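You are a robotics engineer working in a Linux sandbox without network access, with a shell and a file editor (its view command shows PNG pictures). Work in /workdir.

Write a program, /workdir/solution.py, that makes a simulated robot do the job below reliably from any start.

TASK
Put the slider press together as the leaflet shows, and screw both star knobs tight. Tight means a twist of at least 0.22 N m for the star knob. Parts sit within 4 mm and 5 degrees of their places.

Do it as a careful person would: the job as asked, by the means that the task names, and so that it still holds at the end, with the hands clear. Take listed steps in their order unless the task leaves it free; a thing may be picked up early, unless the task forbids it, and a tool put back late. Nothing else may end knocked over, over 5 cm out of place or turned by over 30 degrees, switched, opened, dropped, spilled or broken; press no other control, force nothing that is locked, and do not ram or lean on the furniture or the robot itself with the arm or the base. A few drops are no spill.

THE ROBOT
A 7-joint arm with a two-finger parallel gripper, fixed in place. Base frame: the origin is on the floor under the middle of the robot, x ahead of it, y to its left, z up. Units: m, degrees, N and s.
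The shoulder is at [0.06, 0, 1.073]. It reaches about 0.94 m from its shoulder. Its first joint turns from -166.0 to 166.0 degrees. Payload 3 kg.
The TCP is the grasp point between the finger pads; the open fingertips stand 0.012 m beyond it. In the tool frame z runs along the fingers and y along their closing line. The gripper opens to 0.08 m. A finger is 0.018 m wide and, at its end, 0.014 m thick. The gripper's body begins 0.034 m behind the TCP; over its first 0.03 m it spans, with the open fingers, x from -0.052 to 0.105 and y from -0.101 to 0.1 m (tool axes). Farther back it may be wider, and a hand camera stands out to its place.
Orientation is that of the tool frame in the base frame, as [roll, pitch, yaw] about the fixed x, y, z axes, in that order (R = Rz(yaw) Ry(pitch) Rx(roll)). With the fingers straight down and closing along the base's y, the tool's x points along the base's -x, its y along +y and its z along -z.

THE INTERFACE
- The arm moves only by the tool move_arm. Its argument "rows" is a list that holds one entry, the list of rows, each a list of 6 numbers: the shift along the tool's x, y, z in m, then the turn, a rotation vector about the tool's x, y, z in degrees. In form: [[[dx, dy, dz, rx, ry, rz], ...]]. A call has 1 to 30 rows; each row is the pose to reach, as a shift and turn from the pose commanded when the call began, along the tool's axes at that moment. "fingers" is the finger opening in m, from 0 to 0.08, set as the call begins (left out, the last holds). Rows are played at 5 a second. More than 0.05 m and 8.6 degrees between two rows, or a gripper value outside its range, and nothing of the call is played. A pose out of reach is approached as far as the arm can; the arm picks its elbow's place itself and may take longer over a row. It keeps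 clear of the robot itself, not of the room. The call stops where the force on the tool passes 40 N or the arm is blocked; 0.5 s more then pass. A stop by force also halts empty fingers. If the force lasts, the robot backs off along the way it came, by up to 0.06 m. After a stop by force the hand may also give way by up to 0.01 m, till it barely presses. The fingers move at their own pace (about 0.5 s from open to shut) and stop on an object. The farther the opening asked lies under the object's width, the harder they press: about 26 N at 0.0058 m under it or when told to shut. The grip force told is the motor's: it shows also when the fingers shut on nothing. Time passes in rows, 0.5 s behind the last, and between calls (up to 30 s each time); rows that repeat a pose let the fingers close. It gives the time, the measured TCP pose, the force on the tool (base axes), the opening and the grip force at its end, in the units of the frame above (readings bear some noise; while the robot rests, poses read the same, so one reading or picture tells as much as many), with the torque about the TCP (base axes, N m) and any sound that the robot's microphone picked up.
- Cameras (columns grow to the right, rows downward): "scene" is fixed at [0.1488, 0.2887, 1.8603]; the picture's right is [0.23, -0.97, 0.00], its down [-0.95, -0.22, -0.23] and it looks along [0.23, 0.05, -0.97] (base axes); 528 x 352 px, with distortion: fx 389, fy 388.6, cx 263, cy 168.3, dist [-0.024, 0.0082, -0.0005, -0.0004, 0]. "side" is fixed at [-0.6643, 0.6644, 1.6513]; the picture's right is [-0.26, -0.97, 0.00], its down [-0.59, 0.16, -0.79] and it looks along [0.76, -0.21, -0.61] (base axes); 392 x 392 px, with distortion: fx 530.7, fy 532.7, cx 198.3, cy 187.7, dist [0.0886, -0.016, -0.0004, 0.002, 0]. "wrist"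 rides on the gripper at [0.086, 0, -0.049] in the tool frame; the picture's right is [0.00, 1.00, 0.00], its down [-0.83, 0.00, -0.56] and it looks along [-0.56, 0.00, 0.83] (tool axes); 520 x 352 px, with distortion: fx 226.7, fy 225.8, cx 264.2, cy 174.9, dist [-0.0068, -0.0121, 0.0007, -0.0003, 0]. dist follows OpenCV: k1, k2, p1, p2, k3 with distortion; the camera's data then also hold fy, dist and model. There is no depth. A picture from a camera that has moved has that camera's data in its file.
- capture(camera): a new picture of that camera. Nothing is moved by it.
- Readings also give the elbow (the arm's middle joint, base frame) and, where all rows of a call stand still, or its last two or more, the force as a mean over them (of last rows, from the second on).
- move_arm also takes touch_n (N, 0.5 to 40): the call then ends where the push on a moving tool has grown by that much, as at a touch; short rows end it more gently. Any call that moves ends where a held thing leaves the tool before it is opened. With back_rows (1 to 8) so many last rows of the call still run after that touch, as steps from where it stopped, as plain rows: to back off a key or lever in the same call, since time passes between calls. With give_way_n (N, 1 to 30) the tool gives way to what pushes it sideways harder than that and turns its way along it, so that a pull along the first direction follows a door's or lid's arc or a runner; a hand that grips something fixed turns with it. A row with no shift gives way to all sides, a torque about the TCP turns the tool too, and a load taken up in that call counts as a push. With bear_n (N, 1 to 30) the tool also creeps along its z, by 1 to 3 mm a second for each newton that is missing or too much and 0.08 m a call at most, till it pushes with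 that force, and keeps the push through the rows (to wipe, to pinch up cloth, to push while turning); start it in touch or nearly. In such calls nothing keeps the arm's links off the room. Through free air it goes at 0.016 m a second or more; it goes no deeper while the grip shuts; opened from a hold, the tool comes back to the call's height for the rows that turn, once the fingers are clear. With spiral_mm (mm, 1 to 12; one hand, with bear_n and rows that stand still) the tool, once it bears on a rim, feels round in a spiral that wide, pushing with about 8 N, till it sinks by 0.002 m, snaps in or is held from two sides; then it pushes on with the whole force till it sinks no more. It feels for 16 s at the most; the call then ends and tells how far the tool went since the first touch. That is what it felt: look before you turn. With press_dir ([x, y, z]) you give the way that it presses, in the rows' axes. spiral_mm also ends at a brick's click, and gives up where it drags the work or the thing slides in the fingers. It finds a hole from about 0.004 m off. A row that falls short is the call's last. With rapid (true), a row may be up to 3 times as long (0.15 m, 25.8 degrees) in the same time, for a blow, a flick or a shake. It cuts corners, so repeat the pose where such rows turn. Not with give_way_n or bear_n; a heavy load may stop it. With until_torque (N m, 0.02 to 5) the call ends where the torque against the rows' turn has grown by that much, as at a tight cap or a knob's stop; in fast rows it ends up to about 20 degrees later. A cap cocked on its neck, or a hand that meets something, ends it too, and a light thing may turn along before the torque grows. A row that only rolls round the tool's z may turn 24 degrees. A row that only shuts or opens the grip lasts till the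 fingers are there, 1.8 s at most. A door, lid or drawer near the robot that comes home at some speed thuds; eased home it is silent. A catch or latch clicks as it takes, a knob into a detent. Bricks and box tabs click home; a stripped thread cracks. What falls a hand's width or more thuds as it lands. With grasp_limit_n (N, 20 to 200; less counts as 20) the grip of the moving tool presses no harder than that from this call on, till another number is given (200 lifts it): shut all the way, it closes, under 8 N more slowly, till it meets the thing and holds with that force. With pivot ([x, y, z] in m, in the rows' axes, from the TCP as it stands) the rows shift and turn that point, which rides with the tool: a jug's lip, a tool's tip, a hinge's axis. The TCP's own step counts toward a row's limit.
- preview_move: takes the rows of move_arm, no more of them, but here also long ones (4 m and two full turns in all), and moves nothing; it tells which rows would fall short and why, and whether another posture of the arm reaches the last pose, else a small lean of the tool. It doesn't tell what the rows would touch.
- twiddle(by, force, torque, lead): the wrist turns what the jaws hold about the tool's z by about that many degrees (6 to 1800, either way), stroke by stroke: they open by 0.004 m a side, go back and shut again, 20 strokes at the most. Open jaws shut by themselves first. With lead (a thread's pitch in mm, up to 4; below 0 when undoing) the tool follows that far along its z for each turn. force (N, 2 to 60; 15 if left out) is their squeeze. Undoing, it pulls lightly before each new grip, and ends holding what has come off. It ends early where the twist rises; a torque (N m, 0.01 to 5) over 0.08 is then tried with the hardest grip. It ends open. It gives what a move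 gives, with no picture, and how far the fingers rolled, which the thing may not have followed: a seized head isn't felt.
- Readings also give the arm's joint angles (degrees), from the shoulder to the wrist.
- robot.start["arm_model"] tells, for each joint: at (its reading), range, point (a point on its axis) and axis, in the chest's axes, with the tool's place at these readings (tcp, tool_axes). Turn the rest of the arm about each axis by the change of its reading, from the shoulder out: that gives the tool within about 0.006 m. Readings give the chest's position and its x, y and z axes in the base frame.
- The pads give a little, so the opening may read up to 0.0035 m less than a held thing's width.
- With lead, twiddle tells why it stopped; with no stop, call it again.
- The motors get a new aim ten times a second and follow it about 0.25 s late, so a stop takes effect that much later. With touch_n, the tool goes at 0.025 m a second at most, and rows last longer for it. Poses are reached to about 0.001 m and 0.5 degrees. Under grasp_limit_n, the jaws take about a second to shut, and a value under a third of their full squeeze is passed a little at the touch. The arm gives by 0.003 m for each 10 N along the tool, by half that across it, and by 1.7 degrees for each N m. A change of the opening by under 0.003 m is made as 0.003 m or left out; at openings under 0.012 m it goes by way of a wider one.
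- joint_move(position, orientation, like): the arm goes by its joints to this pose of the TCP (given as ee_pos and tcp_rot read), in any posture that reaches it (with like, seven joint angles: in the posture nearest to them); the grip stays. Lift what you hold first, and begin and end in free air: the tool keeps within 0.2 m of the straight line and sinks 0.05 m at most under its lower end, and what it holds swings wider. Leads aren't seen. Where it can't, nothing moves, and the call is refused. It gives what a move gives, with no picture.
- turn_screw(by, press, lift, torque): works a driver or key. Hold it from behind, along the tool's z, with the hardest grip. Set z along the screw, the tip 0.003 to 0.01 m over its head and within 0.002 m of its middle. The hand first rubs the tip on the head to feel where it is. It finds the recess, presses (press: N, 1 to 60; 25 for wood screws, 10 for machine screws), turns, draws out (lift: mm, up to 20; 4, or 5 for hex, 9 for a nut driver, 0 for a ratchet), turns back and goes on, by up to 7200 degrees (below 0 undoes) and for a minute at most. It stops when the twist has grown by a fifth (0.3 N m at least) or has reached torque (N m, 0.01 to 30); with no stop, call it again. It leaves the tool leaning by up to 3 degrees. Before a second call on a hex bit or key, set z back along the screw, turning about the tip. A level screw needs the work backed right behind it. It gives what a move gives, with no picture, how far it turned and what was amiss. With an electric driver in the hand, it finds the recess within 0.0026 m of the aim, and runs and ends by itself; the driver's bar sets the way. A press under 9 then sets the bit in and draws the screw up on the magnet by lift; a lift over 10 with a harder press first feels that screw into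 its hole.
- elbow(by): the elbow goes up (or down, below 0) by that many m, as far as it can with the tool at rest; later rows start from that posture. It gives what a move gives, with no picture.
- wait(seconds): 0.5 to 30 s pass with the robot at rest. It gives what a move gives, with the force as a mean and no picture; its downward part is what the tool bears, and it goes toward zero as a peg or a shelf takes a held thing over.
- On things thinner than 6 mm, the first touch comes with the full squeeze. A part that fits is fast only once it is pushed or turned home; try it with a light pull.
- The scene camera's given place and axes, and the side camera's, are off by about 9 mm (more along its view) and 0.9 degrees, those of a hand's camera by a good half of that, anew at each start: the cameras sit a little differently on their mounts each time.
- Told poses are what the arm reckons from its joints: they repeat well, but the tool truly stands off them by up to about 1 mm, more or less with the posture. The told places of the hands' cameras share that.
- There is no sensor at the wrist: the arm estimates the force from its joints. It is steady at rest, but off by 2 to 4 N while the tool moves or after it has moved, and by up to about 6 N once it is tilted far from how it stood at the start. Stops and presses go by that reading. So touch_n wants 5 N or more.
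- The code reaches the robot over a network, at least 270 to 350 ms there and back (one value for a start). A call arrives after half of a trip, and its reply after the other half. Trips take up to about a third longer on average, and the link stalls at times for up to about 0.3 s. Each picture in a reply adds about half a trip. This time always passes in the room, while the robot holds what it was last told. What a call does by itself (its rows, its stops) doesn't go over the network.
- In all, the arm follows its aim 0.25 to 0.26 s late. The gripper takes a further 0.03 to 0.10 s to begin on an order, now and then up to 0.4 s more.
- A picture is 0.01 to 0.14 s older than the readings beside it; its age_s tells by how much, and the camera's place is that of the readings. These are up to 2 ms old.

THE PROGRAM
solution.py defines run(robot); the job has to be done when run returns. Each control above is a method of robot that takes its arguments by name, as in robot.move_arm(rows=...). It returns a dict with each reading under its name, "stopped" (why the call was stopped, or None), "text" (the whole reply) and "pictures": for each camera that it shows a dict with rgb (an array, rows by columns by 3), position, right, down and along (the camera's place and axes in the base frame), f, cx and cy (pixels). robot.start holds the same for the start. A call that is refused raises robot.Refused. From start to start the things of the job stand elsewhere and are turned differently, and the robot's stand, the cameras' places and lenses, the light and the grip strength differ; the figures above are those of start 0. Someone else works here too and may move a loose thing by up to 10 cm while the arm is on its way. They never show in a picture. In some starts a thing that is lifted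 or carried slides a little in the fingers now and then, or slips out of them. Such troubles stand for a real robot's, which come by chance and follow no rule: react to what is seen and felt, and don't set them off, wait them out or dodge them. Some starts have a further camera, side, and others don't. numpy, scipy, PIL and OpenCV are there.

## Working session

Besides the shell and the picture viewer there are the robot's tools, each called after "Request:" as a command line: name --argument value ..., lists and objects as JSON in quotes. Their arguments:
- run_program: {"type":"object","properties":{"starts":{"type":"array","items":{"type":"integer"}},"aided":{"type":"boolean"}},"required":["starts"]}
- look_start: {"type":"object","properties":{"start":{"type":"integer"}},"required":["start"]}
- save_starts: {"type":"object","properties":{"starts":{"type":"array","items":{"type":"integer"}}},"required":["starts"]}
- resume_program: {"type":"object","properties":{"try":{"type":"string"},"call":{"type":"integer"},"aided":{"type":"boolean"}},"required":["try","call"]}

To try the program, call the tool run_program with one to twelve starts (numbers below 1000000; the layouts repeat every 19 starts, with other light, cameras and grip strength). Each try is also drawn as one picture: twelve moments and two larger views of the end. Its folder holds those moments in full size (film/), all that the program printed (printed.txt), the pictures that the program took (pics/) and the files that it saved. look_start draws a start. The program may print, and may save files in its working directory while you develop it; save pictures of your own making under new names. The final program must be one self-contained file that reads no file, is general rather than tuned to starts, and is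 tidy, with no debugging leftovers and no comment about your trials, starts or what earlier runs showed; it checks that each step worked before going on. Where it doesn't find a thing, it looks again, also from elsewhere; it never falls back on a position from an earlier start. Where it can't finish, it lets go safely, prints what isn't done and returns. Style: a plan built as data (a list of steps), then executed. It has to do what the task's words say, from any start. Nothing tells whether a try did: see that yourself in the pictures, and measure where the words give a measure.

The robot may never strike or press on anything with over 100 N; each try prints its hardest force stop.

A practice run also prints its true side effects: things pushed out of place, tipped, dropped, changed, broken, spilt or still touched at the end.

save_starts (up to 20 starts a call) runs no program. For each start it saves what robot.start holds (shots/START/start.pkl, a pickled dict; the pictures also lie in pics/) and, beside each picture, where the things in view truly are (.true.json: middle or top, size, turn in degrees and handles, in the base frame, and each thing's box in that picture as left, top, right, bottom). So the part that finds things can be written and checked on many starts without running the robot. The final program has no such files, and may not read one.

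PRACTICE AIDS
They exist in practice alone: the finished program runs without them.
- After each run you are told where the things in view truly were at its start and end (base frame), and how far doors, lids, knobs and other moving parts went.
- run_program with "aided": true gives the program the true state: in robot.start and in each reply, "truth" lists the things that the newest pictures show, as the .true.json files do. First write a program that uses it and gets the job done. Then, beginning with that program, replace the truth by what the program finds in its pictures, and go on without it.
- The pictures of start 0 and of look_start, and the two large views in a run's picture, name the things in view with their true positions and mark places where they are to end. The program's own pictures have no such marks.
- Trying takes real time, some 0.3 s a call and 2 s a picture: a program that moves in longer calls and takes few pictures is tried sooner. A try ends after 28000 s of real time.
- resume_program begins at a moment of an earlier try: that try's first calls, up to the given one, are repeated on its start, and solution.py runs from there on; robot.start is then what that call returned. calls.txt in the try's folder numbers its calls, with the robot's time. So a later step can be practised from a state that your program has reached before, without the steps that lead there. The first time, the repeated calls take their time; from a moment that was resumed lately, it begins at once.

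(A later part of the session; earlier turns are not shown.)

Request:
run_program --starts '[0,1,2,3,4,5,6,7,8,9]' --aided true

```text
start 0: the program ran to its end; ended at 38 s after 26 calls; force stops 0; side effects: none; picture: runs/010_start0/film.png
truly, at the start (base frame, m): press base middle [0.497, 0.385, 0.793], turned -140.0 degrees; floor disc middle [0.072, 0.673, 0.746], turned 72.0 degrees; mould ring middle [0.19, 0.668, 0.763], turned -45.0 degrees; patty punch middle [0.38, 0.623, 0.778], turned -45.0 degrees; floor disc middle [0.235, 0.479, 0.75], turned -45.0 degrees; mould ring middle [0.308, 0.551, 0.763], turned -45.0 degrees; patty punch middle [0.601, 0.183, 0.778], turned -117.0 degrees; floor disc middle [0.261, 0.619, 0.75], turned 19.0 degrees; mould ring middle [0.262, 0.74, 0.763], turned -45.0 degrees; patty punch middle [0.675, 0.15, 0.778], turned -42.0 degrees; floor disc middle [0.141, 0.594, 0.75], turned 69.0 degrees; mould ring middle [0.321, 0.682, 0.763], turned -45.0 degrees; patty punch middle [0.752, 0.092, 0.778], turned -28.0 degrees; pressure plate middle [0.75, 0.234, 0.767], turned -42.0 degrees; spacer sleeve middle [0.581, 0.093, 0.775], turned -121.0 degrees; spacer sleeve middle [0.717, 0.016, 0.775], turned 100.0 degrees
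truly, at the end (base frame, m): press base middle [0.497, 0.385, 0.793], turned -140.0 degrees; floor disc middle [0.072, 0.673, 0.746], turned 72.0 degrees; mould ring middle [0.19, 0.668, 0.763], turned -45.0 degrees; patty punch middle [0.38, 0.623, 0.778], turned -45.0 degrees; floor disc middle [0.235, 0.479, 0.75], turned -45.0 degrees; mould ring middle [0.308, 0.551, 0.763], turned -45.0 degrees; patty punch middle [0.601, 0.183, 0.778], turned -117.0 degrees; floor disc middle [0.261, 0.619, 0.75], turned 19.0 degrees; mould ring middle [0.262, 0.74, 0.763], turned -45.0 degrees; patty punch middle [0.675, 0.15, 0.778], turned -42.0 degrees; floor disc middle [0.141, 0.594, 0.75], turned 69.0 degrees; mould ring middle [0.321, 0.682, 0.763], turned -45.0 degrees; patty punch middle [0.752, 0.092, 0.778], turned -28.0 degrees; pressure plate middle [0.75, 0.234, 0.767], turned -42.0 degrees; spacer sleeve middle [0.581, 0.093, 0.775], turned -121.0 degrees; spacer sleeve middle [0.717, 0.016, 0.775], turned 100.0 degrees

start 1: the program ran to its end; ended at 39 s after 26 calls; force stops 0; side effects: none; picture: runs/010_start1/film.png
truly, at the start (base frame, m): press base middle [0.391, 0.46, 0.793], turned 92.0 degrees; floor disc middle [0.018, 0.665, 0.75], turned -50.0 degrees; mould ring middle [0.039, 0.788, 0.759], turned 114.0 degrees; patty punch middle [0.309, 0.694, 0.778], turned -45.0 degrees; floor disc middle [0.178, 0.577, 0.75], turned -49.0 degrees; mould ring middle [0.237, 0.622, 0.763], turned -45.0 degrees; patty punch middle [0.538, 0.295, 0.778], turned -45.0 degrees; floor disc middle [0.178, 0.68, 0.75], turned -45.0 degrees; mould ring middle [0.192, 0.819, 0.763], turned 4.0 degrees; patty punch middle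 [0.597, 0.236, 0.778], turned -45.0 degrees; floor disc middle [0.082, 0.587, 0.75], turned -123.0 degrees; mould ring middle [0.25, 0.752, 0.763], turned -45.0 degrees; patty punch middle [0.641, 0.027, 0.774], turned 59.0 degrees; pressure plate middle [0.677, 0.316, 0.767], turned -45.0 degrees; spacer sleeve middle [0.633, 0.177, 0.775], turned -50.0 degrees; spacer sleeve middle [0.7, 0.175, 0.775], turned -50.0 degrees
truly, at the end (base frame, m): press base middle [0.391, 0.46, 0.793], turned 92.0 degrees; floor disc middle [0.018, 0.665, 0.75], turned -50.0 degrees; mould ring middle [0.039, 0.788, 0.759], turned 114.0 degrees; patty punch middle [0.309, 0.694, 0.778], turned -45.0 degrees; floor disc middle [0.178, 0.577, 0.75], turned -49.0 degrees; mould ring middle [0.237, 0.622, 0.763], turned -45.0 degrees; patty punch middle [0.538, 0.295, 0.778], turned -45.0 degrees; floor disc middle [0.178, 0.68, 0.75], turned -45.0 degrees; mould ring middle [0.192, 0.819, 0.763], turned 4.0 degrees; patty punch middle [0.597, 0.236, 0.778], turned -45.0 degrees; floor disc middle [0.082, 0.587, 0.75], turned -123.0 degrees; mould ring middle [0.25, 0.752, 0.763], turned -45.0 degrees; patty punch middle [0.641, 0.027, 0.774], turned 59.0 degrees; pressure plate middle [0.677, 0.316, 0.767], turned -45.0 degrees; spacer sleeve middle [0.633, 0.177, 0.775], turned -50.0 degrees; spacer sleeve middle [0.7, 0.175, 0.775], turned -50.0 degrees

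start 2: the program ran to its end; ended at 37 s after 26 calls; force stops 0; side effects: none; picture: runs/010_start2/film.png
truly, at the start (base frame, m): press base middle [0.389, 0.363, 0.793], turned -113.0 degrees; floor disc middle [0.031, 0.577, 0.75], turned 164.0 degrees; mould ring middle [0.148, 0.461, 0.763], turned 1.0 degrees; patty punch middle [0.309, 0.623, 0.778], turned -45.0 degrees; floor disc middle [0.163, 0.584, 0.75], turned 137.0 degrees; mould ring middle [0.237, 0.551, 0.763], turned -45.0 degrees; patty punch middle [0.538, 0.224, 0.778], turned -45.0 degrees; floor disc middle [-0.037, 0.629, 0.746], turned 133.0 degrees; mould ring middle [0.192, 0.74, 0.763], turned -45.0 degrees; patty punch middle [0.643, 0.114, 0.778], turned 139.0 degrees; floor disc middle [0.112, 0.689, 0.75], turned -112.0 degrees; mould ring middle [0.25, 0.682, 0.763], turned -45.0 degrees; patty punch middle [0.651, -0.037, 0.774], turned 161.0 degrees; pressure plate middle [0.677, 0.245, 0.767], turned -45.0 degrees; spacer sleeve middle [0.494, 0.085, 0.775], turned 109.0 degrees; spacer sleeve middle [0.712, 0.022, 0.771], turned -145.0 degrees
truly, at the end (base frame, m): press base middle [0.389, 0.363, 0.793], turned -113.0 degrees; floor disc middle [0.031, 0.577, 0.75], turned 164.0 degrees; mould ring middle [0.148, 0.461, 0.763], turned 1.0 degrees; patty punch middle [0.309, 0.623, 0.778], turned -45.0 degrees; floor disc middle [0.163, 0.584, 0.75], turned 137.0 degrees; mould ring middle [0.237, 0.551, 0.763], turned -45.0 degrees; patty punch middle [0.538, 0.224, 0.778], turned -45.0 degrees; floor disc middle [-0.037, 0.629, 0.746], turned 133.0 degrees; mould ring middle [0.192, 0.74, 0.763], turned -45.0 degrees; patty punch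 middle [0.643, 0.114, 0.778], turned 139.0 degrees; floor disc middle [0.112, 0.689, 0.75], turned -112.0 degrees; mould ring middle [0.25, 0.682, 0.763], turned -45.0 degrees; patty punch middle [0.651, -0.037, 0.774], turned 161.0 degrees; pressure plate middle [0.677, 0.245, 0.767], turned -45.0 degrees; spacer sleeve middle [0.494, 0.085, 0.775], turned 109.0 degrees; spacer sleeve middle [0.712, 0.022, 0.771], turned -145.0 degrees

start 3: the program ran to its end; ended at 42 s after 26 calls; force stops 0; side effects: none; picture: runs/010_start3/film.png
truly, at the start (base frame, m): press base middle [0.368, 0.436, 0.793], turned 73.0 degrees; floor disc middle [0.105, 0.716, 0.75], turned 114.0 degrees; mould ring middle [-0.01, 0.738, 0.759], turned -135.0 degrees; patty punch middle [0.274, 0.658, 0.778], turned -45.0 degrees; floor disc middle [0.129, 0.514, 0.75], turned -45.0 degrees; mould ring middle [0.202, 0.586, 0.763], turned -45.0 degrees; patty punch middle [0.505, 0.274, 0.778], turned -46.0 degrees; floor disc middle [0.143, 0.645, 0.75], turned -45.0 degrees; mould ring middle [0.156, 0.776, 0.763], turned -45.0 degrees; patty punch middle [0.593, -0.018, 0.774], turned -137.0 degrees; floor disc middle [-0.068, 0.677, 0.746], turned 53.0 degrees; mould ring middle [0.088, 0.584, 0.763], turned 128.0 degrees; patty punch middle [0.589, 0.112, 0.778], turned -20.0 degrees; pressure plate middle [0.644, 0.293, 0.767], turned -46.0 degrees; spacer sleeve middle [0.482, 0.193, 0.775], turned 22.0 degrees; spacer sleeve middle [0.542, 0.067, 0.775], turned -76.0 degrees
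truly, at the end (base frame, m): press base middle [0.368, 0.436, 0.793], turned 73.0 degrees; floor disc middle [0.105, 0.716, 0.75], turned 114.0 degrees; mould ring middle [-0.01, 0.738, 0.759], turned -135.0 degrees; patty punch middle [0.274, 0.658, 0.778], turned -45.0 degrees; floor disc middle [0.129, 0.514, 0.75], turned -45.0 degrees; mould ring middle [0.202, 0.586, 0.763], turned -45.0 degrees; patty punch middle [0.505, 0.274, 0.778], turned -46.0 degrees; floor disc middle [0.143, 0.645, 0.75], turned -45.0 degrees; mould ring middle [0.156, 0.776, 0.763], turned -45.0 degrees; patty punch middle [0.593, -0.018, 0.774], turned -137.0 degrees; floor disc middle [-0.068, 0.677, 0.746], turned 53.0 degrees; mould ring middle [0.088, 0.584, 0.763], turned 128.0 degrees; patty punch middle [0.589, 0.112, 0.778], turned -20.0 degrees; pressure plate middle [0.644, 0.293, 0.767], turned -46.0 degrees; spacer sleeve middle [0.482, 0.193, 0.775], turned 22.0 degrees; spacer sleeve middle [0.542, 0.067, 0.775], turned -76.0 degrees

start 4: the program ran to its end; ended at 40 s after 26 calls; force stops 0; side effects: none; picture: runs/010_start4/film.png
truly, at the start (base frame, m): press base middle [0.519, 0.457, 0.793], turned -144.0 degrees; floor disc middle [0.153, 0.631, 0.75], turned -45.0 degrees; mould ring middle [0.226, 0.704, 0.763], turned -45.0 degrees; patty punch middle [0.415, 0.658, 0.778], turned -45.0 degrees; floor disc middle [0.271, 0.514, 0.75], turned -45.0 degrees; mould ring middle [0.343, 0.586, 0.763], turned -45.0 degrees; patty punch middle [0.644, 0.26, 0.778], turned -45.0 degrees; floor disc middle [0.286, 0.767, 0.75], turned 65.0 degrees; mould ring middle [0.073, 0.671, 0.759], turned 81.0 degrees; patty punch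 middle [0.703, 0.201, 0.778], turned -45.0 degrees; floor disc middle [0.231, 0.598, 0.75], turned 16.0 degrees; mould ring middle [0.21, 0.814, 0.759], turned 67.0 degrees; patty punch middle [0.771, 0.016, 0.774], turned -147.0 degrees; pressure plate middle [0.783, 0.281, 0.767], turned -45.0 degrees; spacer sleeve middle [0.845, 0.101, 0.771], turned 74.0 degrees; spacer sleeve middle [0.724, -0.023, 0.771], turned 167.0 degrees
truly, at the end (base frame, m): press base middle [0.519, 0.457, 0.793], turned -144.0 degrees; floor disc middle [0.153, 0.631, 0.75], turned -45.0 degrees; mould ring middle [0.226, 0.704, 0.763], turned -45.0 degrees; patty punch middle [0.415, 0.658, 0.778], turned -45.0 degrees; floor disc middle [0.271, 0.514, 0.75], turned -45.0 degrees; mould ring middle [0.343, 0.586, 0.763], turned -45.0 degrees; patty punch middle [0.644, 0.26, 0.778], turned -45.0 degrees; floor disc middle [0.286, 0.767, 0.75], turned 65.0 degrees; mould ring middle [0.073, 0.671, 0.759], turned 81.0 degrees; patty punch middle [0.703, 0.201, 0.778], turned -45.0 degrees; floor disc middle [0.231, 0.598, 0.75], turned 16.0 degrees; mould ring middle [0.21, 0.814, 0.759], turned 67.0 degrees; patty punch middle [0.771, 0.016, 0.774], turned -147.0 degrees; pressure plate middle [0.783, 0.281, 0.767], turned -45.0 degrees; spacer sleeve middle [0.845, 0.101, 0.771], turned 74.0 degrees; spacer sleeve middle [0.724, -0.023, 0.771], turned 167.0 degrees

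start 5: the program ran to its end; ended at 40 s after 26 calls; force stops 0; side effects: none; picture: runs/010_start5/film.png
truly, at the start (base frame, m): press base middle [0.443, 0.394, 0.793], turned -43.0 degrees; floor disc middle [0.042, 0.63, 0.746], turned -71.0 degrees; mould ring middle [0.127, 0.724, 0.759], turned 1.0 degrees; patty punch middle [0.38, 0.623, 0.778], turned -45.0 degrees; floor disc middle [0.185, 0.525, 0.75], turned -87.0 degrees; mould ring middle [0.308, 0.551, 0.763], turned -45.0 degrees; patty punch middle [0.595, 0.225, 0.778], turned -46.0 degrees; floor disc middle [0.249, 0.61, 0.75], turned -45.0 degrees; mould ring middle [0.262, 0.74, 0.763], turned -45.0 degrees; patty punch middle [0.815, 0.063, 0.774], turned -40.0 degrees; floor disc middle [0.148, 0.601, 0.75], turned -143.0 degrees; mould ring middle [0.303, 0.664, 0.763], turned -120.0 degrees; patty punch middle [0.656, 0.168, 0.778], turned -139.0 degrees; pressure plate middle [0.734, 0.244, 0.767], turned -46.0 degrees; spacer sleeve middle [0.732, -0.025, 0.771], turned 10.0 degrees; spacer sleeve middle [0.546, 0.172, 0.775], turned -30.0 degrees
truly, at the end (base frame, m): press base middle [0.443, 0.394, 0.793], turned -43.0 degrees; floor disc middle [0.042, 0.63, 0.746], turned -71.0 degrees; mould ring middle [0.127, 0.724, 0.759], turned 1.0 degrees; patty punch middle [0.38, 0.623, 0.778], turned -45.0 degrees; floor disc middle [0.185, 0.525, 0.75], turned -87.0 degrees; mould ring middle [0.308, 0.551, 0.763], turned -45.0 degrees; patty punch middle [0.595, 0.225, 0.778], turned -46.0 degrees; floor disc middle [0.249, 0.61, 0.75], turned -45.0 degrees; mould ring middle [0.262, 0.74, 0.763], turned -45.0 degrees; patty punch middle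 [0.815, 0.063, 0.774], turned -40.0 degrees; floor disc middle [0.148, 0.601, 0.75], turned -143.0 degrees; mould ring middle [0.303, 0.664, 0.763], turned -120.0 degrees; patty punch middle [0.656, 0.168, 0.778], turned -139.0 degrees; pressure plate middle [0.734, 0.244, 0.767], turned -46.0 degrees; spacer sleeve middle [0.732, -0.025, 0.771], turned 10.0 degrees; spacer sleeve middle [0.546, 0.172, 0.775], turned -30.0 degrees

start 6: the program ran to its end; ended at 39 s after 26 calls; force stops 0; side effects: none; picture: runs/010_start6/film.png
truly, at the start (base frame, m): press base middle [0.52, 0.43, 0.793], turned -115.0 degrees; floor disc middle [0.123, 0.64, 0.75], turned -45.0 degrees; mould ring middle [0.168, 0.708, 0.763], turned -154.0 degrees; patty punch middle [0.385, 0.668, 0.778], turned -45.0 degrees; floor disc middle [0.241, 0.523, 0.75], turned -45.0 degrees; mould ring middle [0.313, 0.596, 0.763], turned -45.0 degrees; patty punch middle [0.644, 0.26, 0.778], turned -45.0 degrees; floor disc middle [0.254, 0.654, 0.75], turned -45.0 degrees; mould ring middle [0.267, 0.785, 0.763], turned -45.0 degrees; patty punch middle [0.571, 0.186, 0.778], turned 26.0 degrees; floor disc middle [0.182, 0.582, 0.75], turned -45.0 degrees; mould ring middle [0.326, 0.727, 0.763], turned -45.0 degrees; patty punch middle [0.762, 0.142, 0.778], turned -45.0 degrees; pressure plate middle [0.783, 0.281, 0.767], turned -45.0 degrees; spacer sleeve middle [0.743, -0.009, 0.771], turned -54.0 degrees; spacer sleeve middle [0.699, 0.029, 0.775], turned -56.0 degrees
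truly, at the end (base frame, m): press base middle [0.52, 0.43, 0.793], turned -115.0 degrees; floor disc middle [0.123, 0.64, 0.75], turned -45.0 degrees; mould ring middle [0.168, 0.708, 0.763], turned -154.0 degrees; patty punch middle [0.385, 0.668, 0.778], turned -45.0 degrees; floor disc middle [0.241, 0.523, 0.75], turned -45.0 degrees; mould ring middle [0.313, 0.596, 0.763], turned -45.0 degrees; patty punch middle [0.644, 0.26, 0.778], turned -45.0 degrees; floor disc middle [0.254, 0.654, 0.75], turned -45.0 degrees; mould ring middle [0.267, 0.785, 0.763], turned -45.0 degrees; patty punch middle [0.571, 0.186, 0.778], turned 26.0 degrees; floor disc middle [0.182, 0.582, 0.75], turned -45.0 degrees; mould ring middle [0.326, 0.727, 0.763], turned -45.0 degrees; patty punch middle [0.762, 0.142, 0.778], turned -45.0 degrees; pressure plate middle [0.783, 0.281, 0.767], turned -45.0 degrees; spacer sleeve middle [0.743, -0.009, 0.771], turned -54.0 degrees; spacer sleeve middle [0.699, 0.029, 0.775], turned -56.0 degrees

start 7: the program ran to its end; ended at 42 s after 26 calls; force stops 0; side effects: none; picture: runs/010_start7/film.png
truly, at the start (base frame, m): press base middle [0.378, 0.441, 0.793], turned 7.0 degrees; floor disc middle [0.095, 0.611, 0.75], turned -21.0 degrees; mould ring middle [0.181, 0.687, 0.763], turned 8.0 degrees; patty punch middle [0.309, 0.694, 0.778], turned -45.0 degrees; floor disc middle [0.139, 0.534, 0.75], turned -97.0 degrees; mould ring middle [0.237, 0.622, 0.763], turned -45.0 degrees; patty punch middle [0.538, 0.295, 0.778], turned -45.0 degrees; floor disc middle [-0.037, 0.703, 0.746], turned 88.0 degrees; mould ring middle [0.192, 0.811, 0.763], turned -45.0 degrees; patty punch middle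 [0.597, 0.236, 0.778], turned -45.0 degrees; floor disc middle [0.027, 0.768, 0.746], turned 138.0 degrees; mould ring middle [0.25, 0.752, 0.763], turned -45.0 degrees; patty punch middle [0.588, 0.078, 0.778], turned -128.0 degrees; pressure plate middle [0.677, 0.316, 0.767], turned -45.0 degrees; spacer sleeve middle [0.501, 0.222, 0.775], turned 173.0 degrees; spacer sleeve middle [0.665, 0.093, 0.771], turned 61.0 degrees
truly, at the end (base frame, m): press base middle [0.378, 0.441, 0.793], turned 7.0 degrees; floor disc middle [0.095, 0.611, 0.75], turned -21.0 degrees; mould ring middle [0.181, 0.687, 0.763], turned 8.0 degrees; patty punch middle [0.309, 0.694, 0.778], turned -45.0 degrees; floor disc middle [0.139, 0.534, 0.75], turned -97.0 degrees; mould ring middle [0.237, 0.622, 0.763], turned -45.0 degrees; patty punch middle [0.538, 0.295, 0.778], turned -45.0 degrees; floor disc middle [-0.037, 0.703, 0.746], turned 88.0 degrees; mould ring middle [0.192, 0.811, 0.763], turned -45.0 degrees; patty punch middle [0.597, 0.236, 0.778], turned -45.0 degrees; floor disc middle [0.027, 0.768, 0.746], turned 138.0 degrees; mould ring middle [0.25, 0.752, 0.763], turned -45.0 degrees; patty punch middle [0.588, 0.078, 0.778], turned -128.0 degrees; pressure plate middle [0.677, 0.316, 0.767], turned -45.0 degrees; spacer sleeve middle [0.501, 0.222, 0.775], turned 173.0 degrees; spacer sleeve middle [0.665, 0.093, 0.771], turned 61.0 degrees

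start 8: the program ran to its end; ended at 40 s after 26 calls; force stops 0; side effects: none; picture: runs/010_start8/film.png
truly, at the start (base frame, m): press base middle [0.475, 0.386, 0.793], turned -121.0 degrees; floor disc middle [0.114, 0.622, 0.75], turned 150.0 degrees; mould ring middle [0.137, 0.738, 0.759], turned -150.0 degrees; patty punch middle [0.415, 0.658, 0.778], turned -45.0 degrees; floor disc middle [0.271, 0.514, 0.75], turned -45.0 degrees; mould ring middle [0.343, 0.586, 0.763], turned -45.0 degrees; patty punch middle [0.842, 0.083, 0.774], turned -28.0 degrees; floor disc middle [0.252, 0.676, 0.75], turned -73.0 degrees; mould ring middle [0.298, 0.776, 0.763], turned -45.0 degrees; patty punch middle [0.703, 0.201, 0.778], turned -45.0 degrees; floor disc middle [0.212, 0.573, 0.75], turned -45.0 degrees; mould ring middle [0.356, 0.717, 0.763], turned -45.0 degrees; patty punch middle [0.728, 0.132, 0.778], turned -140.0 degrees; pressure plate middle [0.783, 0.281, 0.767], turned -45.0 degrees; spacer sleeve middle [0.757, 0.182, 0.775], turned 35.0 degrees; spacer sleeve middle [0.755, 0.044, 0.771], turned 128.0 degrees
truly, at the end (base frame, m): press base middle [0.475, 0.386, 0.793], turned -121.0 degrees; floor disc middle [0.114, 0.622, 0.75], turned 150.0 degrees; mould ring middle [0.137, 0.738, 0.759], turned -150.0 degrees; patty punch middle [0.415, 0.658, 0.778], turned -45.0 degrees; floor disc middle [0.271, 0.514, 0.75], turned -45.0 degrees; mould ring middle [0.343, 0.586, 0.763], turned -45.0 degrees; patty punch middle [0.842, 0.083, 0.774], turned -28.0 degrees; floor disc middle [0.252, 0.676, 0.75], turned -73.0 degrees; mould ring middle [0.298, 0.776, 0.763], turned -45.0 degrees; patty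 punch middle [0.703, 0.201, 0.778], turned -45.0 degrees; floor disc middle [0.212, 0.573, 0.75], turned -45.0 degrees; mould ring middle [0.356, 0.717, 0.763], turned -45.0 degrees; patty punch middle [0.728, 0.132, 0.778], turned -140.0 degrees; pressure plate middle [0.783, 0.281, 0.767], turned -45.0 degrees; spacer sleeve middle [0.757, 0.182, 0.775], turned 35.0 degrees; spacer sleeve middle [0.755, 0.044, 0.771], turned 128.0 degrees

start 9: the program ran to its end; ended at 38 s after 26 calls; force stops 0; side effects: none; picture: runs/010_start9/film.png
truly, at the start (base frame, m): press base middle [0.578, 0.439, 0.793], turned 67.0 degrees; floor disc middle [0.224, 0.631, 0.75], turned -45.0 degrees; mould ring middle [0.186, 0.722, 0.759], turned -160.0 degrees; patty punch middle [0.486, 0.658, 0.778], turned -45.0 degrees; floor disc middle [0.342, 0.514, 0.75], turned -45.0 degrees; mould ring middle [0.414, 0.586, 0.763], turned -45.0 degrees; patty punch middle [0.798, -0.019, 0.774], turned -33.0 degrees; floor disc middle [0.355, 0.645, 0.75], turned -45.0 degrees; mould ring middle [0.315, 0.735, 0.763], turned 23.0 degrees; patty punch middle [0.761, 0.206, 0.778], turned -48.0 degrees; floor disc middle [0.283, 0.573, 0.75], turned -45.0 degrees; mould ring middle [0.427, 0.717, 0.763], turned -45.0 degrees; patty punch middle [0.817, 0.145, 0.778], turned -48.0 degrees; pressure plate middle [0.845, 0.282, 0.767], turned -48.0 degrees; spacer sleeve middle [0.894, 0.09, 0.771], turned 15.0 degrees; spacer sleeve middle [0.651, 0.161, 0.775], turned 31.0 degrees
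truly, at the end (base frame, m): press base middle [0.578, 0.439, 0.793], turned 67.0 degrees; floor disc middle [0.224, 0.631, 0.75], turned -45.0 degrees; mould ring middle [0.186, 0.722, 0.759], turned -160.0 degrees; patty punch middle [0.486, 0.658, 0.778], turned -45.0 degrees; floor disc middle [0.342, 0.514, 0.75], turned -45.0 degrees; mould ring middle [0.414, 0.586, 0.763], turned -45.0 degrees; patty punch middle [0.798, -0.019, 0.774], turned -33.0 degrees; floor disc middle [0.355, 0.645, 0.75], turned -45.0 degrees; mould ring middle [0.315, 0.735, 0.763], turned 23.0 degrees; patty punch middle [0.761, 0.206, 0.778], turned -48.0 degrees; floor disc middle [0.283, 0.573, 0.75], turned -45.0 degrees; mould ring middle [0.427, 0.717, 0.763], turned -45.0 degrees; patty punch middle [0.817, 0.145, 0.778], turned -48.0 degrees; pressure plate middle [0.845, 0.282, 0.767], turned -48.0 degrees; spacer sleeve middle [0.894, 0.09, 0.771], turned 15.0 degrees; spacer sleeve middle [0.651, 0.161, 0.775], turned 31.0 degrees
```

Request:
run_program --starts '[10,11,12,13,14,15,16,17,18]' --aided true

```text
start 10: the program ran to its end; ended at 40 s after 26 calls; force stops 0; side effects: none; picture: runs/011_start10/film.png
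truly, at the start (base frame, m): press base middle [0.547, 0.332, 0.793], turned 123.0 degrees; floor disc middle [0.224, 0.561, 0.75], turned -45.0 degrees; mould ring middle [0.23, 0.686, 0.759], turned -172.0 degrees; patty punch middle [0.486, 0.588, 0.778], turned -45.0 degrees; floor disc middle [0.342, 0.443, 0.75], turned -45.0 degrees; mould ring middle [0.282, 0.504, 0.763], turned 137.0 degrees; patty punch middle [0.699, 0.182, 0.778], turned -43.0 degrees; floor disc middle [0.306, 0.623, 0.75], turned 147.0 degrees; mould ring middle [0.404, 0.68, 0.763], turned 140.0 degrees; patty punch middle [0.795, -0.093, 0.774], turned -42.0 degrees; floor disc middle [0.148, 0.612, 0.746], turned -150.0 degrees; mould ring middle [0.407, 0.527, 0.763], turned 154.0 degrees; patty punch middle [0.842, -0.04, 0.774], turned 42.0 degrees; pressure plate middle [0.837, 0.209, 0.767], turned -43.0 degrees; spacer sleeve middle [0.709, 0.072, 0.775], turned 109.0 degrees; spacer sleeve middle [0.874, 0.019, 0.771], turned -99.0 degrees
truly, at the end (base frame, m): press base middle [0.547, 0.332, 0.793], turned 123.0 degrees; floor disc middle [0.224, 0.561, 0.75], turned -45.0 degrees; mould ring middle [0.23, 0.686, 0.759], turned -172.0 degrees; patty punch middle [0.486, 0.588, 0.778], turned -45.0 degrees; floor disc middle [0.342, 0.443, 0.75], turned -45.0 degrees; mould ring middle [0.282, 0.504, 0.763], turned 137.0 degrees; patty punch middle [0.699, 0.182, 0.778], turned -43.0 degrees; floor disc middle [0.306, 0.623, 0.75], turned 147.0 degrees; mould ring middle [0.404, 0.68, 0.763], turned 140.0 degrees; patty punch middle [0.795, -0.093, 0.774], turned -42.0 degrees; floor disc middle [0.148, 0.612, 0.746], turned -150.0 degrees; mould ring middle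 [0.407, 0.527, 0.763], turned 154.0 degrees; patty punch middle [0.842, -0.04, 0.774], turned 42.0 degrees; pressure plate middle [0.837, 0.209, 0.767], turned -43.0 degrees; spacer sleeve middle [0.709, 0.072, 0.775], turned 109.0 degrees; spacer sleeve middle [0.874, 0.019, 0.771], turned -99.0 degrees

start 11: the program ran to its end; ended at 41 s after 26 calls; force stops 0; side effects: none; picture: runs/011_start11/film.png
truly, at the start (base frame, m): press base middle [0.531, 0.403, 0.793], turned 10.0 degrees; floor disc middle [0.148, 0.686, 0.746], turned -101.0 degrees; mould ring middle [0.329, 0.745, 0.763], turned 105.0 degrees; patty punch middle [0.45, 0.623, 0.778], turned -45.0 degrees; floor disc middle [0.238, 0.637, 0.75], turned 32.0 degrees; mould ring middle [0.378, 0.551, 0.763], turned -45.0 degrees; patty punch middle [0.68, 0.224, 0.778], turned -45.0 degrees; floor disc middle [0.32, 0.61, 0.75], turned -45.0 degrees; mould ring middle [0.224, 0.757, 0.759], turned 45.0 degrees; patty punch middle [0.727, 0.144, 0.778], turned 176.0 degrees; floor disc middle [0.24, 0.523, 0.75], turned 80.0 degrees; mould ring middle [0.392, 0.682, 0.763], turned -45.0 degrees; patty punch middle [0.797, 0.107, 0.778], turned -45.0 degrees; pressure plate middle [0.818, 0.245, 0.767], turned -45.0 degrees; spacer sleeve middle [0.745, 0.057, 0.775], turned 44.0 degrees; spacer sleeve middle [0.876, 0.094, 0.771], turned 130.0 degrees
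truly, at the end (base frame, m): press base middle [0.531, 0.403, 0.793], turned 10.0 degrees; floor disc middle [0.148, 0.686, 0.746], turned -101.0 degrees; mould ring middle [0.329, 0.745, 0.763], turned 105.0 degrees; patty punch middle [0.45, 0.623, 0.778], turned -45.0 degrees; floor disc middle [0.238, 0.637, 0.75], turned 32.0 degrees; mould ring middle [0.378, 0.551, 0.763], turned -45.0 degrees; patty punch middle [0.68, 0.224, 0.778], turned -45.0 degrees; floor disc middle [0.32, 0.61, 0.75], turned -45.0 degrees; mould ring middle [0.224, 0.757, 0.759], turned 45.0 degrees; patty punch middle [0.727, 0.144, 0.778], turned 176.0 degrees; floor disc middle [0.24, 0.523, 0.75], turned 80.0 degrees; mould ring middle [0.392, 0.682, 0.763], turned -45.0 degrees; patty punch middle [0.797, 0.107, 0.778], turned -45.0 degrees; pressure plate middle [0.818, 0.245, 0.767], turned -45.0 degrees; spacer sleeve middle [0.745, 0.057, 0.775], turned 44.0 degrees; spacer sleeve middle [0.876, 0.094, 0.771], turned 130.0 degrees

start 12: the program ran to its end; ended at 37 s after 26 calls; force stops 0; side effects: none; picture: runs/011_start12/film.png
truly, at the start (base frame, m): press base middle [0.475, 0.396, 0.793], turned -28.0 degrees; floor disc middle [0.153, 0.631, 0.75], turned -45.0 degrees; mould ring middle [0.281, 0.767, 0.763], turned 33.0 degrees; patty punch middle [0.071, 0.679, 0.774], turned -178.0 degrees; floor disc middle [0.267, 0.663, 0.75], turned 59.0 degrees; mould ring middle [0.422, 0.664, 0.763], turned -81.0 degrees; patty punch middle [0.644, 0.26, 0.778], turned -45.0 degrees; floor disc middle [0.313, 0.59, 0.75], turned -136.0 degrees; mould ring middle [0.135, 0.742, 0.759], turned -132.0 degrees; patty punch middle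 [0.703, 0.201, 0.778], turned -45.0 degrees; floor disc middle [0.212, 0.573, 0.75], turned -45.0 degrees; mould ring middle [0.263, 0.512, 0.763], turned 163.0 degrees; patty punch middle [0.681, 0.104, 0.778], turned -72.0 degrees; pressure plate middle [0.783, 0.281, 0.767], turned -45.0 degrees; spacer sleeve middle [0.736, 0.027, 0.771], turned -179.0 degrees; spacer sleeve middle [0.865, 0.121, 0.771], turned 15.0 degrees
truly, at the end (base frame, m): press base middle [0.475, 0.396, 0.793], turned -28.0 degrees; floor disc middle [0.153, 0.631, 0.75], turned -45.0 degrees; mould ring middle [0.281, 0.767, 0.763], turned 33.0 degrees; patty punch middle [0.071, 0.679, 0.774], turned -178.0 degrees; floor disc middle [0.267, 0.663, 0.75], turned 59.0 degrees; mould ring middle [0.422, 0.664, 0.763], turned -81.0 degrees; patty punch middle [0.644, 0.26, 0.778], turned -45.0 degrees; floor disc middle [0.313, 0.59, 0.75], turned -136.0 degrees; mould ring middle [0.135, 0.742, 0.759], turned -132.0 degrees; patty punch middle [0.703, 0.201, 0.778], turned -45.0 degrees; floor disc middle [0.212, 0.573, 0.75], turned -45.0 degrees; mould ring middle [0.263, 0.512, 0.763], turned 163.0 degrees; patty punch middle [0.681, 0.104, 0.778], turned -72.0 degrees; pressure plate middle [0.783, 0.281, 0.767], turned -45.0 degrees; spacer sleeve middle [0.736, 0.027, 0.771], turned -179.0 degrees; spacer sleeve middle [0.865, 0.121, 0.771], turned 15.0 degrees

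start 13: the program ran to its end; ended at 40 s after 26 calls; force stops 0; side effects: none; picture: runs/011_start13/film.png
truly, at the start (base frame, m): press base middle [0.448, 0.442, 0.793], turned 179.0 degrees; floor disc middle [0.12, 0.698, 0.75], turned 7.0 degrees; mould ring middle [0.218, 0.752, 0.763], turned 46.0 degrees; patty punch middle [0.38, 0.694, 0.778], turned -45.0 degrees; floor disc middle [0.235, 0.549, 0.75], turned -45.0 degrees; mould ring middle [0.315, 0.639, 0.763], turned 126.0 degrees; patty punch middle [0.609, 0.295, 0.778], turned -45.0 degrees; floor disc middle [0.249, 0.68, 0.75], turned -45.0 degrees; mould ring middle [0.151, 0.827, 0.759], turned 130.0 degrees; patty punch middle [0.668, 0.236, 0.778], turned -45.0 degrees; floor disc middle [0.156, 0.585, 0.75], turned 99.0 degrees; mould ring middle [0.321, 0.752, 0.763], turned -45.0 degrees; patty punch middle [0.842, 0.151, 0.774], turned -176.0 degrees; pressure plate middle [0.747, 0.316, 0.767], turned -45.0 degrees; spacer sleeve middle [0.561, 0.182, 0.775], turned 167.0 degrees; spacer sleeve middle [0.655, 0.081, 0.775], turned -96.0 degrees
truly, at the end (base frame, m): press base middle [0.448, 0.442, 0.793], turned 179.0 degrees; floor disc middle [0.12, 0.698, 0.75], turned 7.0 degrees; mould ring middle [0.218, 0.752, 0.763], turned 46.0 degrees; patty punch middle [0.38, 0.694, 0.778], turned -45.0 degrees; floor disc middle [0.235, 0.549, 0.75], turned -45.0 degrees; mould ring middle [0.315, 0.639, 0.763], turned 126.0 degrees; patty punch middle [0.609, 0.295, 0.778], turned -45.0 degrees; floor disc middle [0.249, 0.68, 0.75], turned -45.0 degrees; mould ring middle [0.151, 0.827, 0.759], turned 130.0 degrees; patty punch middle [0.668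, 0.236, 0.778], turned -45.0 degrees; floor disc middle [0.156, 0.585, 0.75], turned 99.0 degrees; mould ring middle [0.321, 0.752, 0.763], turned -45.0 degrees; patty punch middle [0.842, 0.151, 0.774], turned -176.0 degrees; pressure plate middle [0.747, 0.316, 0.767], turned -45.0 degrees; spacer sleeve middle [0.561, 0.182, 0.775], turned 167.0 degrees; spacer sleeve middle [0.655, 0.081, 0.775], turned -96.0 degrees

start 14: the program ran to its end; ended at 43 s after 26 calls; force stops 0; side effects: none; picture: runs/011_start14/film.png
truly, at the start (base frame, m): press base middle [0.496, 0.44, 0.793], turned 148.0 degrees; floor disc middle [0.094, 0.61, 0.75], turned -45.0 degrees; mould ring middle [0.165, 0.682, 0.763], turned -45.0 degrees; patty punch middle [0.355, 0.638, 0.778], turned -45.0 degrees; floor disc middle [0.212, 0.493, 0.75], turned -45.0 degrees; mould ring middle [0.284, 0.566, 0.763], turned -45.0 degrees; patty punch middle [0.609, 0.224, 0.778], turned -45.0 degrees; floor disc middle [0.225, 0.624, 0.75], turned -45.0 degrees; mould ring middle [0.207, 0.751, 0.763], turned -122.0 degrees; patty punch middle [0.668, 0.165, 0.778], turned -45.0 degrees; floor disc middle [0.153, 0.551, 0.75], turned -45.0 degrees; mould ring middle [0.306, 0.694, 0.763], turned 53.0 degrees; patty punch middle [0.726, 0.107, 0.778], turned -45.0 degrees; pressure plate middle [0.747, 0.245, 0.767], turned -45.0 degrees; spacer sleeve middle [0.787, 0.03, 0.771], turned 159.0 degrees; spacer sleeve middle [0.715, -0.028, 0.771], turned -16.0 degrees
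truly, at the end (base frame, m): press base middle [0.496, 0.44, 0.793], turned 148.0 degrees; floor disc middle [0.094, 0.61, 0.75], turned -45.0 degrees; mould ring middle [0.165, 0.682, 0.763], turned -45.0 degrees; patty punch middle [0.355, 0.638, 0.778], turned -45.0 degrees; floor disc middle [0.212, 0.493, 0.75], turned -45.0 degrees; mould ring middle [0.284, 0.566, 0.763], turned -45.0 degrees; patty punch middle [0.609, 0.224, 0.778], turned -45.0 degrees; floor disc middle [0.225, 0.624, 0.75], turned -45.0 degrees; mould ring middle [0.207, 0.751, 0.763], turned -122.0 degrees; patty punch middle [0.668, 0.165, 0.778], turned -45.0 degrees; floor disc middle [0.153, 0.551, 0.75], turned -45.0 degrees; mould ring middle [0.306, 0.694, 0.763], turned 53.0 degrees; patty punch middle [0.726, 0.107, 0.778], turned -45.0 degrees; pressure plate middle [0.747, 0.245, 0.767], turned -45.0 degrees; spacer sleeve middle [0.787, 0.03, 0.771], turned 159.0 degrees; spacer sleeve middle [0.715, -0.028, 0.771], turned -16.0 degrees

start 15: the program ran to its end; ended at 41 s after 26 calls; force stops 0; side effects: none; picture: runs/011_start15/film.png
truly, at the start (base frame, m): press base middle [0.492, 0.351, 0.793], turned -126.0 degrees; floor disc middle [0.153, 0.561, 0.75], turned -45.0 degrees; mould ring middle [0.226, 0.633, 0.763], turned -45.0 degrees; patty punch middle [0.415, 0.588, 0.778], turned -45.0 degrees; floor disc middle [0.213, 0.493, 0.75], turned 138.0 degrees; mould ring middle [0.343, 0.515, 0.763], turned -45.0 degrees; patty punch middle [0.617, 0.177, 0.778], turned -43.0 degrees; floor disc middle [0.267, 0.559, 0.75], turned 99.0 degrees; mould ring middle [0.298, 0.705, 0.763], turned -45.0 degrees; patty punch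 middle [0.677, 0.121, 0.778], turned -43.0 degrees; floor disc middle [0.189, 0.712, 0.746], turned -112.0 degrees; mould ring middle [0.356, 0.646, 0.763], turned -45.0 degrees; patty punch middle [0.84, 0.018, 0.774], turned -17.0 degrees; pressure plate middle [0.754, 0.203, 0.767], turned -43.0 degrees; spacer sleeve middle [0.609, 0.096, 0.775], turned -84.0 degrees; spacer sleeve middle [0.677, 0.034, 0.775], turned -8.0 degrees
truly, at the end (base frame, m): press base middle [0.492, 0.351, 0.793], turned -126.0 degrees; floor disc middle [0.153, 0.561, 0.75], turned -45.0 degrees; mould ring middle [0.226, 0.633, 0.763], turned -45.0 degrees; patty punch middle [0.415, 0.588, 0.778], turned -45.0 degrees; floor disc middle [0.213, 0.493, 0.75], turned 138.0 degrees; mould ring middle [0.343, 0.515, 0.763], turned -45.0 degrees; patty punch middle [0.617, 0.177, 0.778], turned -43.0 degrees; floor disc middle [0.267, 0.559, 0.75], turned 99.0 degrees; mould ring middle [0.298, 0.705, 0.763], turned -45.0 degrees; patty punch middle [0.677, 0.121, 0.778], turned -43.0 degrees; floor disc middle [0.189, 0.712, 0.746], turned -112.0 degrees; mould ring middle [0.356, 0.646, 0.763], turned -45.0 degrees; patty punch middle [0.84, 0.018, 0.774], turned -17.0 degrees; pressure plate middle [0.754, 0.203, 0.767], turned -43.0 degrees; spacer sleeve middle [0.609, 0.096, 0.775], turned -84.0 degrees; spacer sleeve middle [0.677, 0.034, 0.775], turned -8.0 degrees

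start 16: the program ran to its end; ended at 39 s after 26 calls; force stops 0; side effects: none; picture: runs/011_start16/film.png
truly, at the start (base frame, m): press base middle [0.438, 0.297, 0.793], turned 144.0 degrees; floor disc middle [0.123, 0.55, 0.75], turned -7.0 degrees; mould ring middle [0.242, 0.658, 0.763], turned -41.0 degrees; patty punch middle [0.415, 0.601, 0.778], turned -43.0 degrees; floor disc middle [0.277, 0.451, 0.75], turned -43.0 degrees; mould ring middle [0.346, 0.526, 0.763], turned -43.0 degrees; patty punch middle [0.628, 0.164, 0.778], turned 127.0 degrees; floor disc middle [0.285, 0.582, 0.75], turned -43.0 degrees; mould ring middle [0.293, 0.713, 0.763], turned -43.0 degrees; patty punch middle [0.739, 0.1, 0.778], turned 118.0 degrees; floor disc middle [0.228, 0.513, 0.75], turned 106.0 degrees; mould ring middle [0.354, 0.657, 0.763], turned -43.0 degrees; patty punch middle [0.829, -0.003, 0.774], turned -149.0 degrees; pressure plate middle [0.783, 0.21, 0.767], turned -45.0 degrees; spacer sleeve middle [0.603, 0.084, 0.775], turned 44.0 degrees; spacer sleeve middle [0.74, -0.092, 0.771], turned -168.0 degrees
truly, at the end (base frame, m): press base middle [0.438, 0.297, 0.793], turned 144.0 degrees; floor disc middle [0.123, 0.55, 0.75], turned -7.0 degrees; mould ring middle [0.242, 0.658, 0.763], turned -41.0 degrees; patty punch middle [0.415, 0.601, 0.778], turned -43.0 degrees; floor disc middle [0.277, 0.451, 0.75], turned -43.0 degrees; mould ring middle [0.346, 0.526, 0.763], turned -43.0 degrees; patty punch middle [0.628, 0.164, 0.778], turned 127.0 degrees; floor disc middle [0.285, 0.582, 0.75], turned -43.0 degrees; mould ring middle [0.293, 0.713, 0.763], turned -43.0 degrees; patty punch middle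 [0.739, 0.1, 0.778], turned 118.0 degrees; floor disc middle [0.228, 0.513, 0.75], turned 106.0 degrees; mould ring middle [0.354, 0.657, 0.763], turned -43.0 degrees; patty punch middle [0.829, -0.003, 0.774], turned -149.0 degrees; pressure plate middle [0.783, 0.21, 0.767], turned -45.0 degrees; spacer sleeve middle [0.603, 0.084, 0.775], turned 44.0 degrees; spacer sleeve middle [0.74, -0.092, 0.771], turned -168.0 degrees

start 17: the program ran to its end; ended at 40 s after 26 calls; force stops 0; side effects: none; picture: runs/011_start17/film.png
truly, at the start (base frame, m): press base middle [0.48, 0.496, 0.793], turned -46.0 degrees; floor disc middle [0.114, 0.657, 0.75], turned -41.0 degrees; mould ring middle [0.189, 0.623, 0.763], turned 135.0 degrees; patty punch middle [0.362, 0.69, 0.778], turned -25.0 degrees; floor disc middle [0.244, 0.687, 0.75], turned -83.0 degrees; mould ring middle [0.306, 0.627, 0.763], turned -41.0 degrees; patty punch middle [0.597, 0.278, 0.778], turned -33.0 degrees; floor disc middle [0.097, 0.759, 0.746], turned -59.0 degrees; mould ring middle [0.239, 0.804, 0.763], turned 142.0 degrees; patty punch middle [0.665, 0.242, 0.778], turned -45.0 degrees; floor disc middle [0.24, 0.553, 0.75], turned 26.0 degrees; mould ring middle [0.31, 0.758, 0.763], turned -41.0 degrees; patty punch middle [0.741, 0.169, 0.778], turned -122.0 degrees; pressure plate middle [0.745, 0.322, 0.767], turned -45.0 degrees; spacer sleeve middle [0.572, 0.187, 0.775], turned -26.0 degrees; spacer sleeve middle [0.778, 0.116, 0.771], turned -41.0 degrees
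truly, at the end (base frame, m): press base middle [0.48, 0.496, 0.793], turned -46.0 degrees; floor disc middle [0.114, 0.657, 0.75], turned -41.0 degrees; mould ring middle [0.189, 0.623, 0.763], turned 135.0 degrees; patty punch middle [0.362, 0.69, 0.778], turned -25.0 degrees; floor disc middle [0.244, 0.687, 0.75], turned -83.0 degrees; mould ring middle [0.306, 0.627, 0.763], turned -41.0 degrees; patty punch middle [0.597, 0.278, 0.778], turned -33.0 degrees; floor disc middle [0.097, 0.759, 0.746], turned -59.0 degrees; mould ring middle [0.239, 0.804, 0.763], turned 142.0 degrees; patty punch middle [0.665, 0.242, 0.778], turned -45.0 degrees; floor disc middle [0.24, 0.553, 0.75], turned 26.0 degrees; mould ring middle [0.31, 0.758, 0.763], turned -41.0 degrees; patty punch middle [0.741, 0.169, 0.778], turned -122.0 degrees; pressure plate middle [0.745, 0.322, 0.767], turned -45.0 degrees; spacer sleeve middle [0.572, 0.187, 0.775], turned -26.0 degrees; spacer sleeve middle [0.778, 0.116, 0.771], turned -41.0 degrees

start 18: the program ran to its end; ended at 41 s after 26 calls; force stops 0; side effects: none; picture: runs/011_start18/film.png
truly, at the start (base frame, m): press base middle [0.532, 0.354, 0.793], turned -155.0 degrees; floor disc middle [0.268, 0.6, 0.75], turned -156.0 degrees; mould ring middle [0.126, 0.589, 0.759], turned 138.0 degrees; patty punch middle [0.45, 0.552, 0.778], turned -45.0 degrees; floor disc middle [0.28, 0.389, 0.75], turned -72.0 degrees; mould ring middle [0.378, 0.48, 0.763], turned -45.0 degrees; patty punch middle [0.925, 0.021, 0.774], turned -74.0 degrees; floor disc middle [0.32, 0.539, 0.75], turned -45.0 degrees; mould ring middle [0.222, 0.684, 0.759], turned -19.0 degrees; patty punch middle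 [0.718, 0.085, 0.778], turned 82.0 degrees; floor disc middle [0.223, 0.476, 0.75], turned -15.0 degrees; mould ring middle [0.383, 0.642, 0.763], turned -15.0 degrees; patty punch middle [0.761, 0.004, 0.778], turned -9.0 degrees; pressure plate middle [0.818, 0.175, 0.767], turned -45.0 degrees; spacer sleeve middle [0.677, 0.15, 0.775], turned -45.0 degrees; spacer sleeve middle [0.766, -0.108, 0.771], turned -150.0 degrees
truly, at the end (base frame, m): press base middle [0.532, 0.354, 0.793], turned -155.0 degrees; floor disc middle [0.268, 0.6, 0.75], turned -156.0 degrees; mould ring middle [0.126, 0.589, 0.759], turned 138.0 degrees; patty punch middle [0.45, 0.552, 0.778], turned -45.0 degrees; floor disc middle [0.28, 0.389, 0.75], turned -72.0 degrees; mould ring middle [0.378, 0.48, 0.763], turned -45.0 degrees; patty punch middle [0.925, 0.021, 0.774], turned -74.0 degrees; floor disc middle [0.32, 0.539, 0.75], turned -45.0 degrees; mould ring middle [0.222, 0.684, 0.759], turned -19.0 degrees; patty punch middle [0.718, 0.085, 0.778], turned 82.0 degrees; floor disc middle [0.223, 0.476, 0.75], turned -15.0 degrees; mould ring middle [0.383, 0.642, 0.763], turned -15.0 degrees; patty punch middle [0.761, 0.004, 0.778], turned -9.0 degrees; pressure plate middle [0.818, 0.175, 0.767], turned -45.0 degrees; spacer sleeve middle [0.677, 0.15, 0.775], turned -45.0 degrees; spacer sleeve middle [0.766, -0.108, 0.771], turned -150.0 degrees
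```

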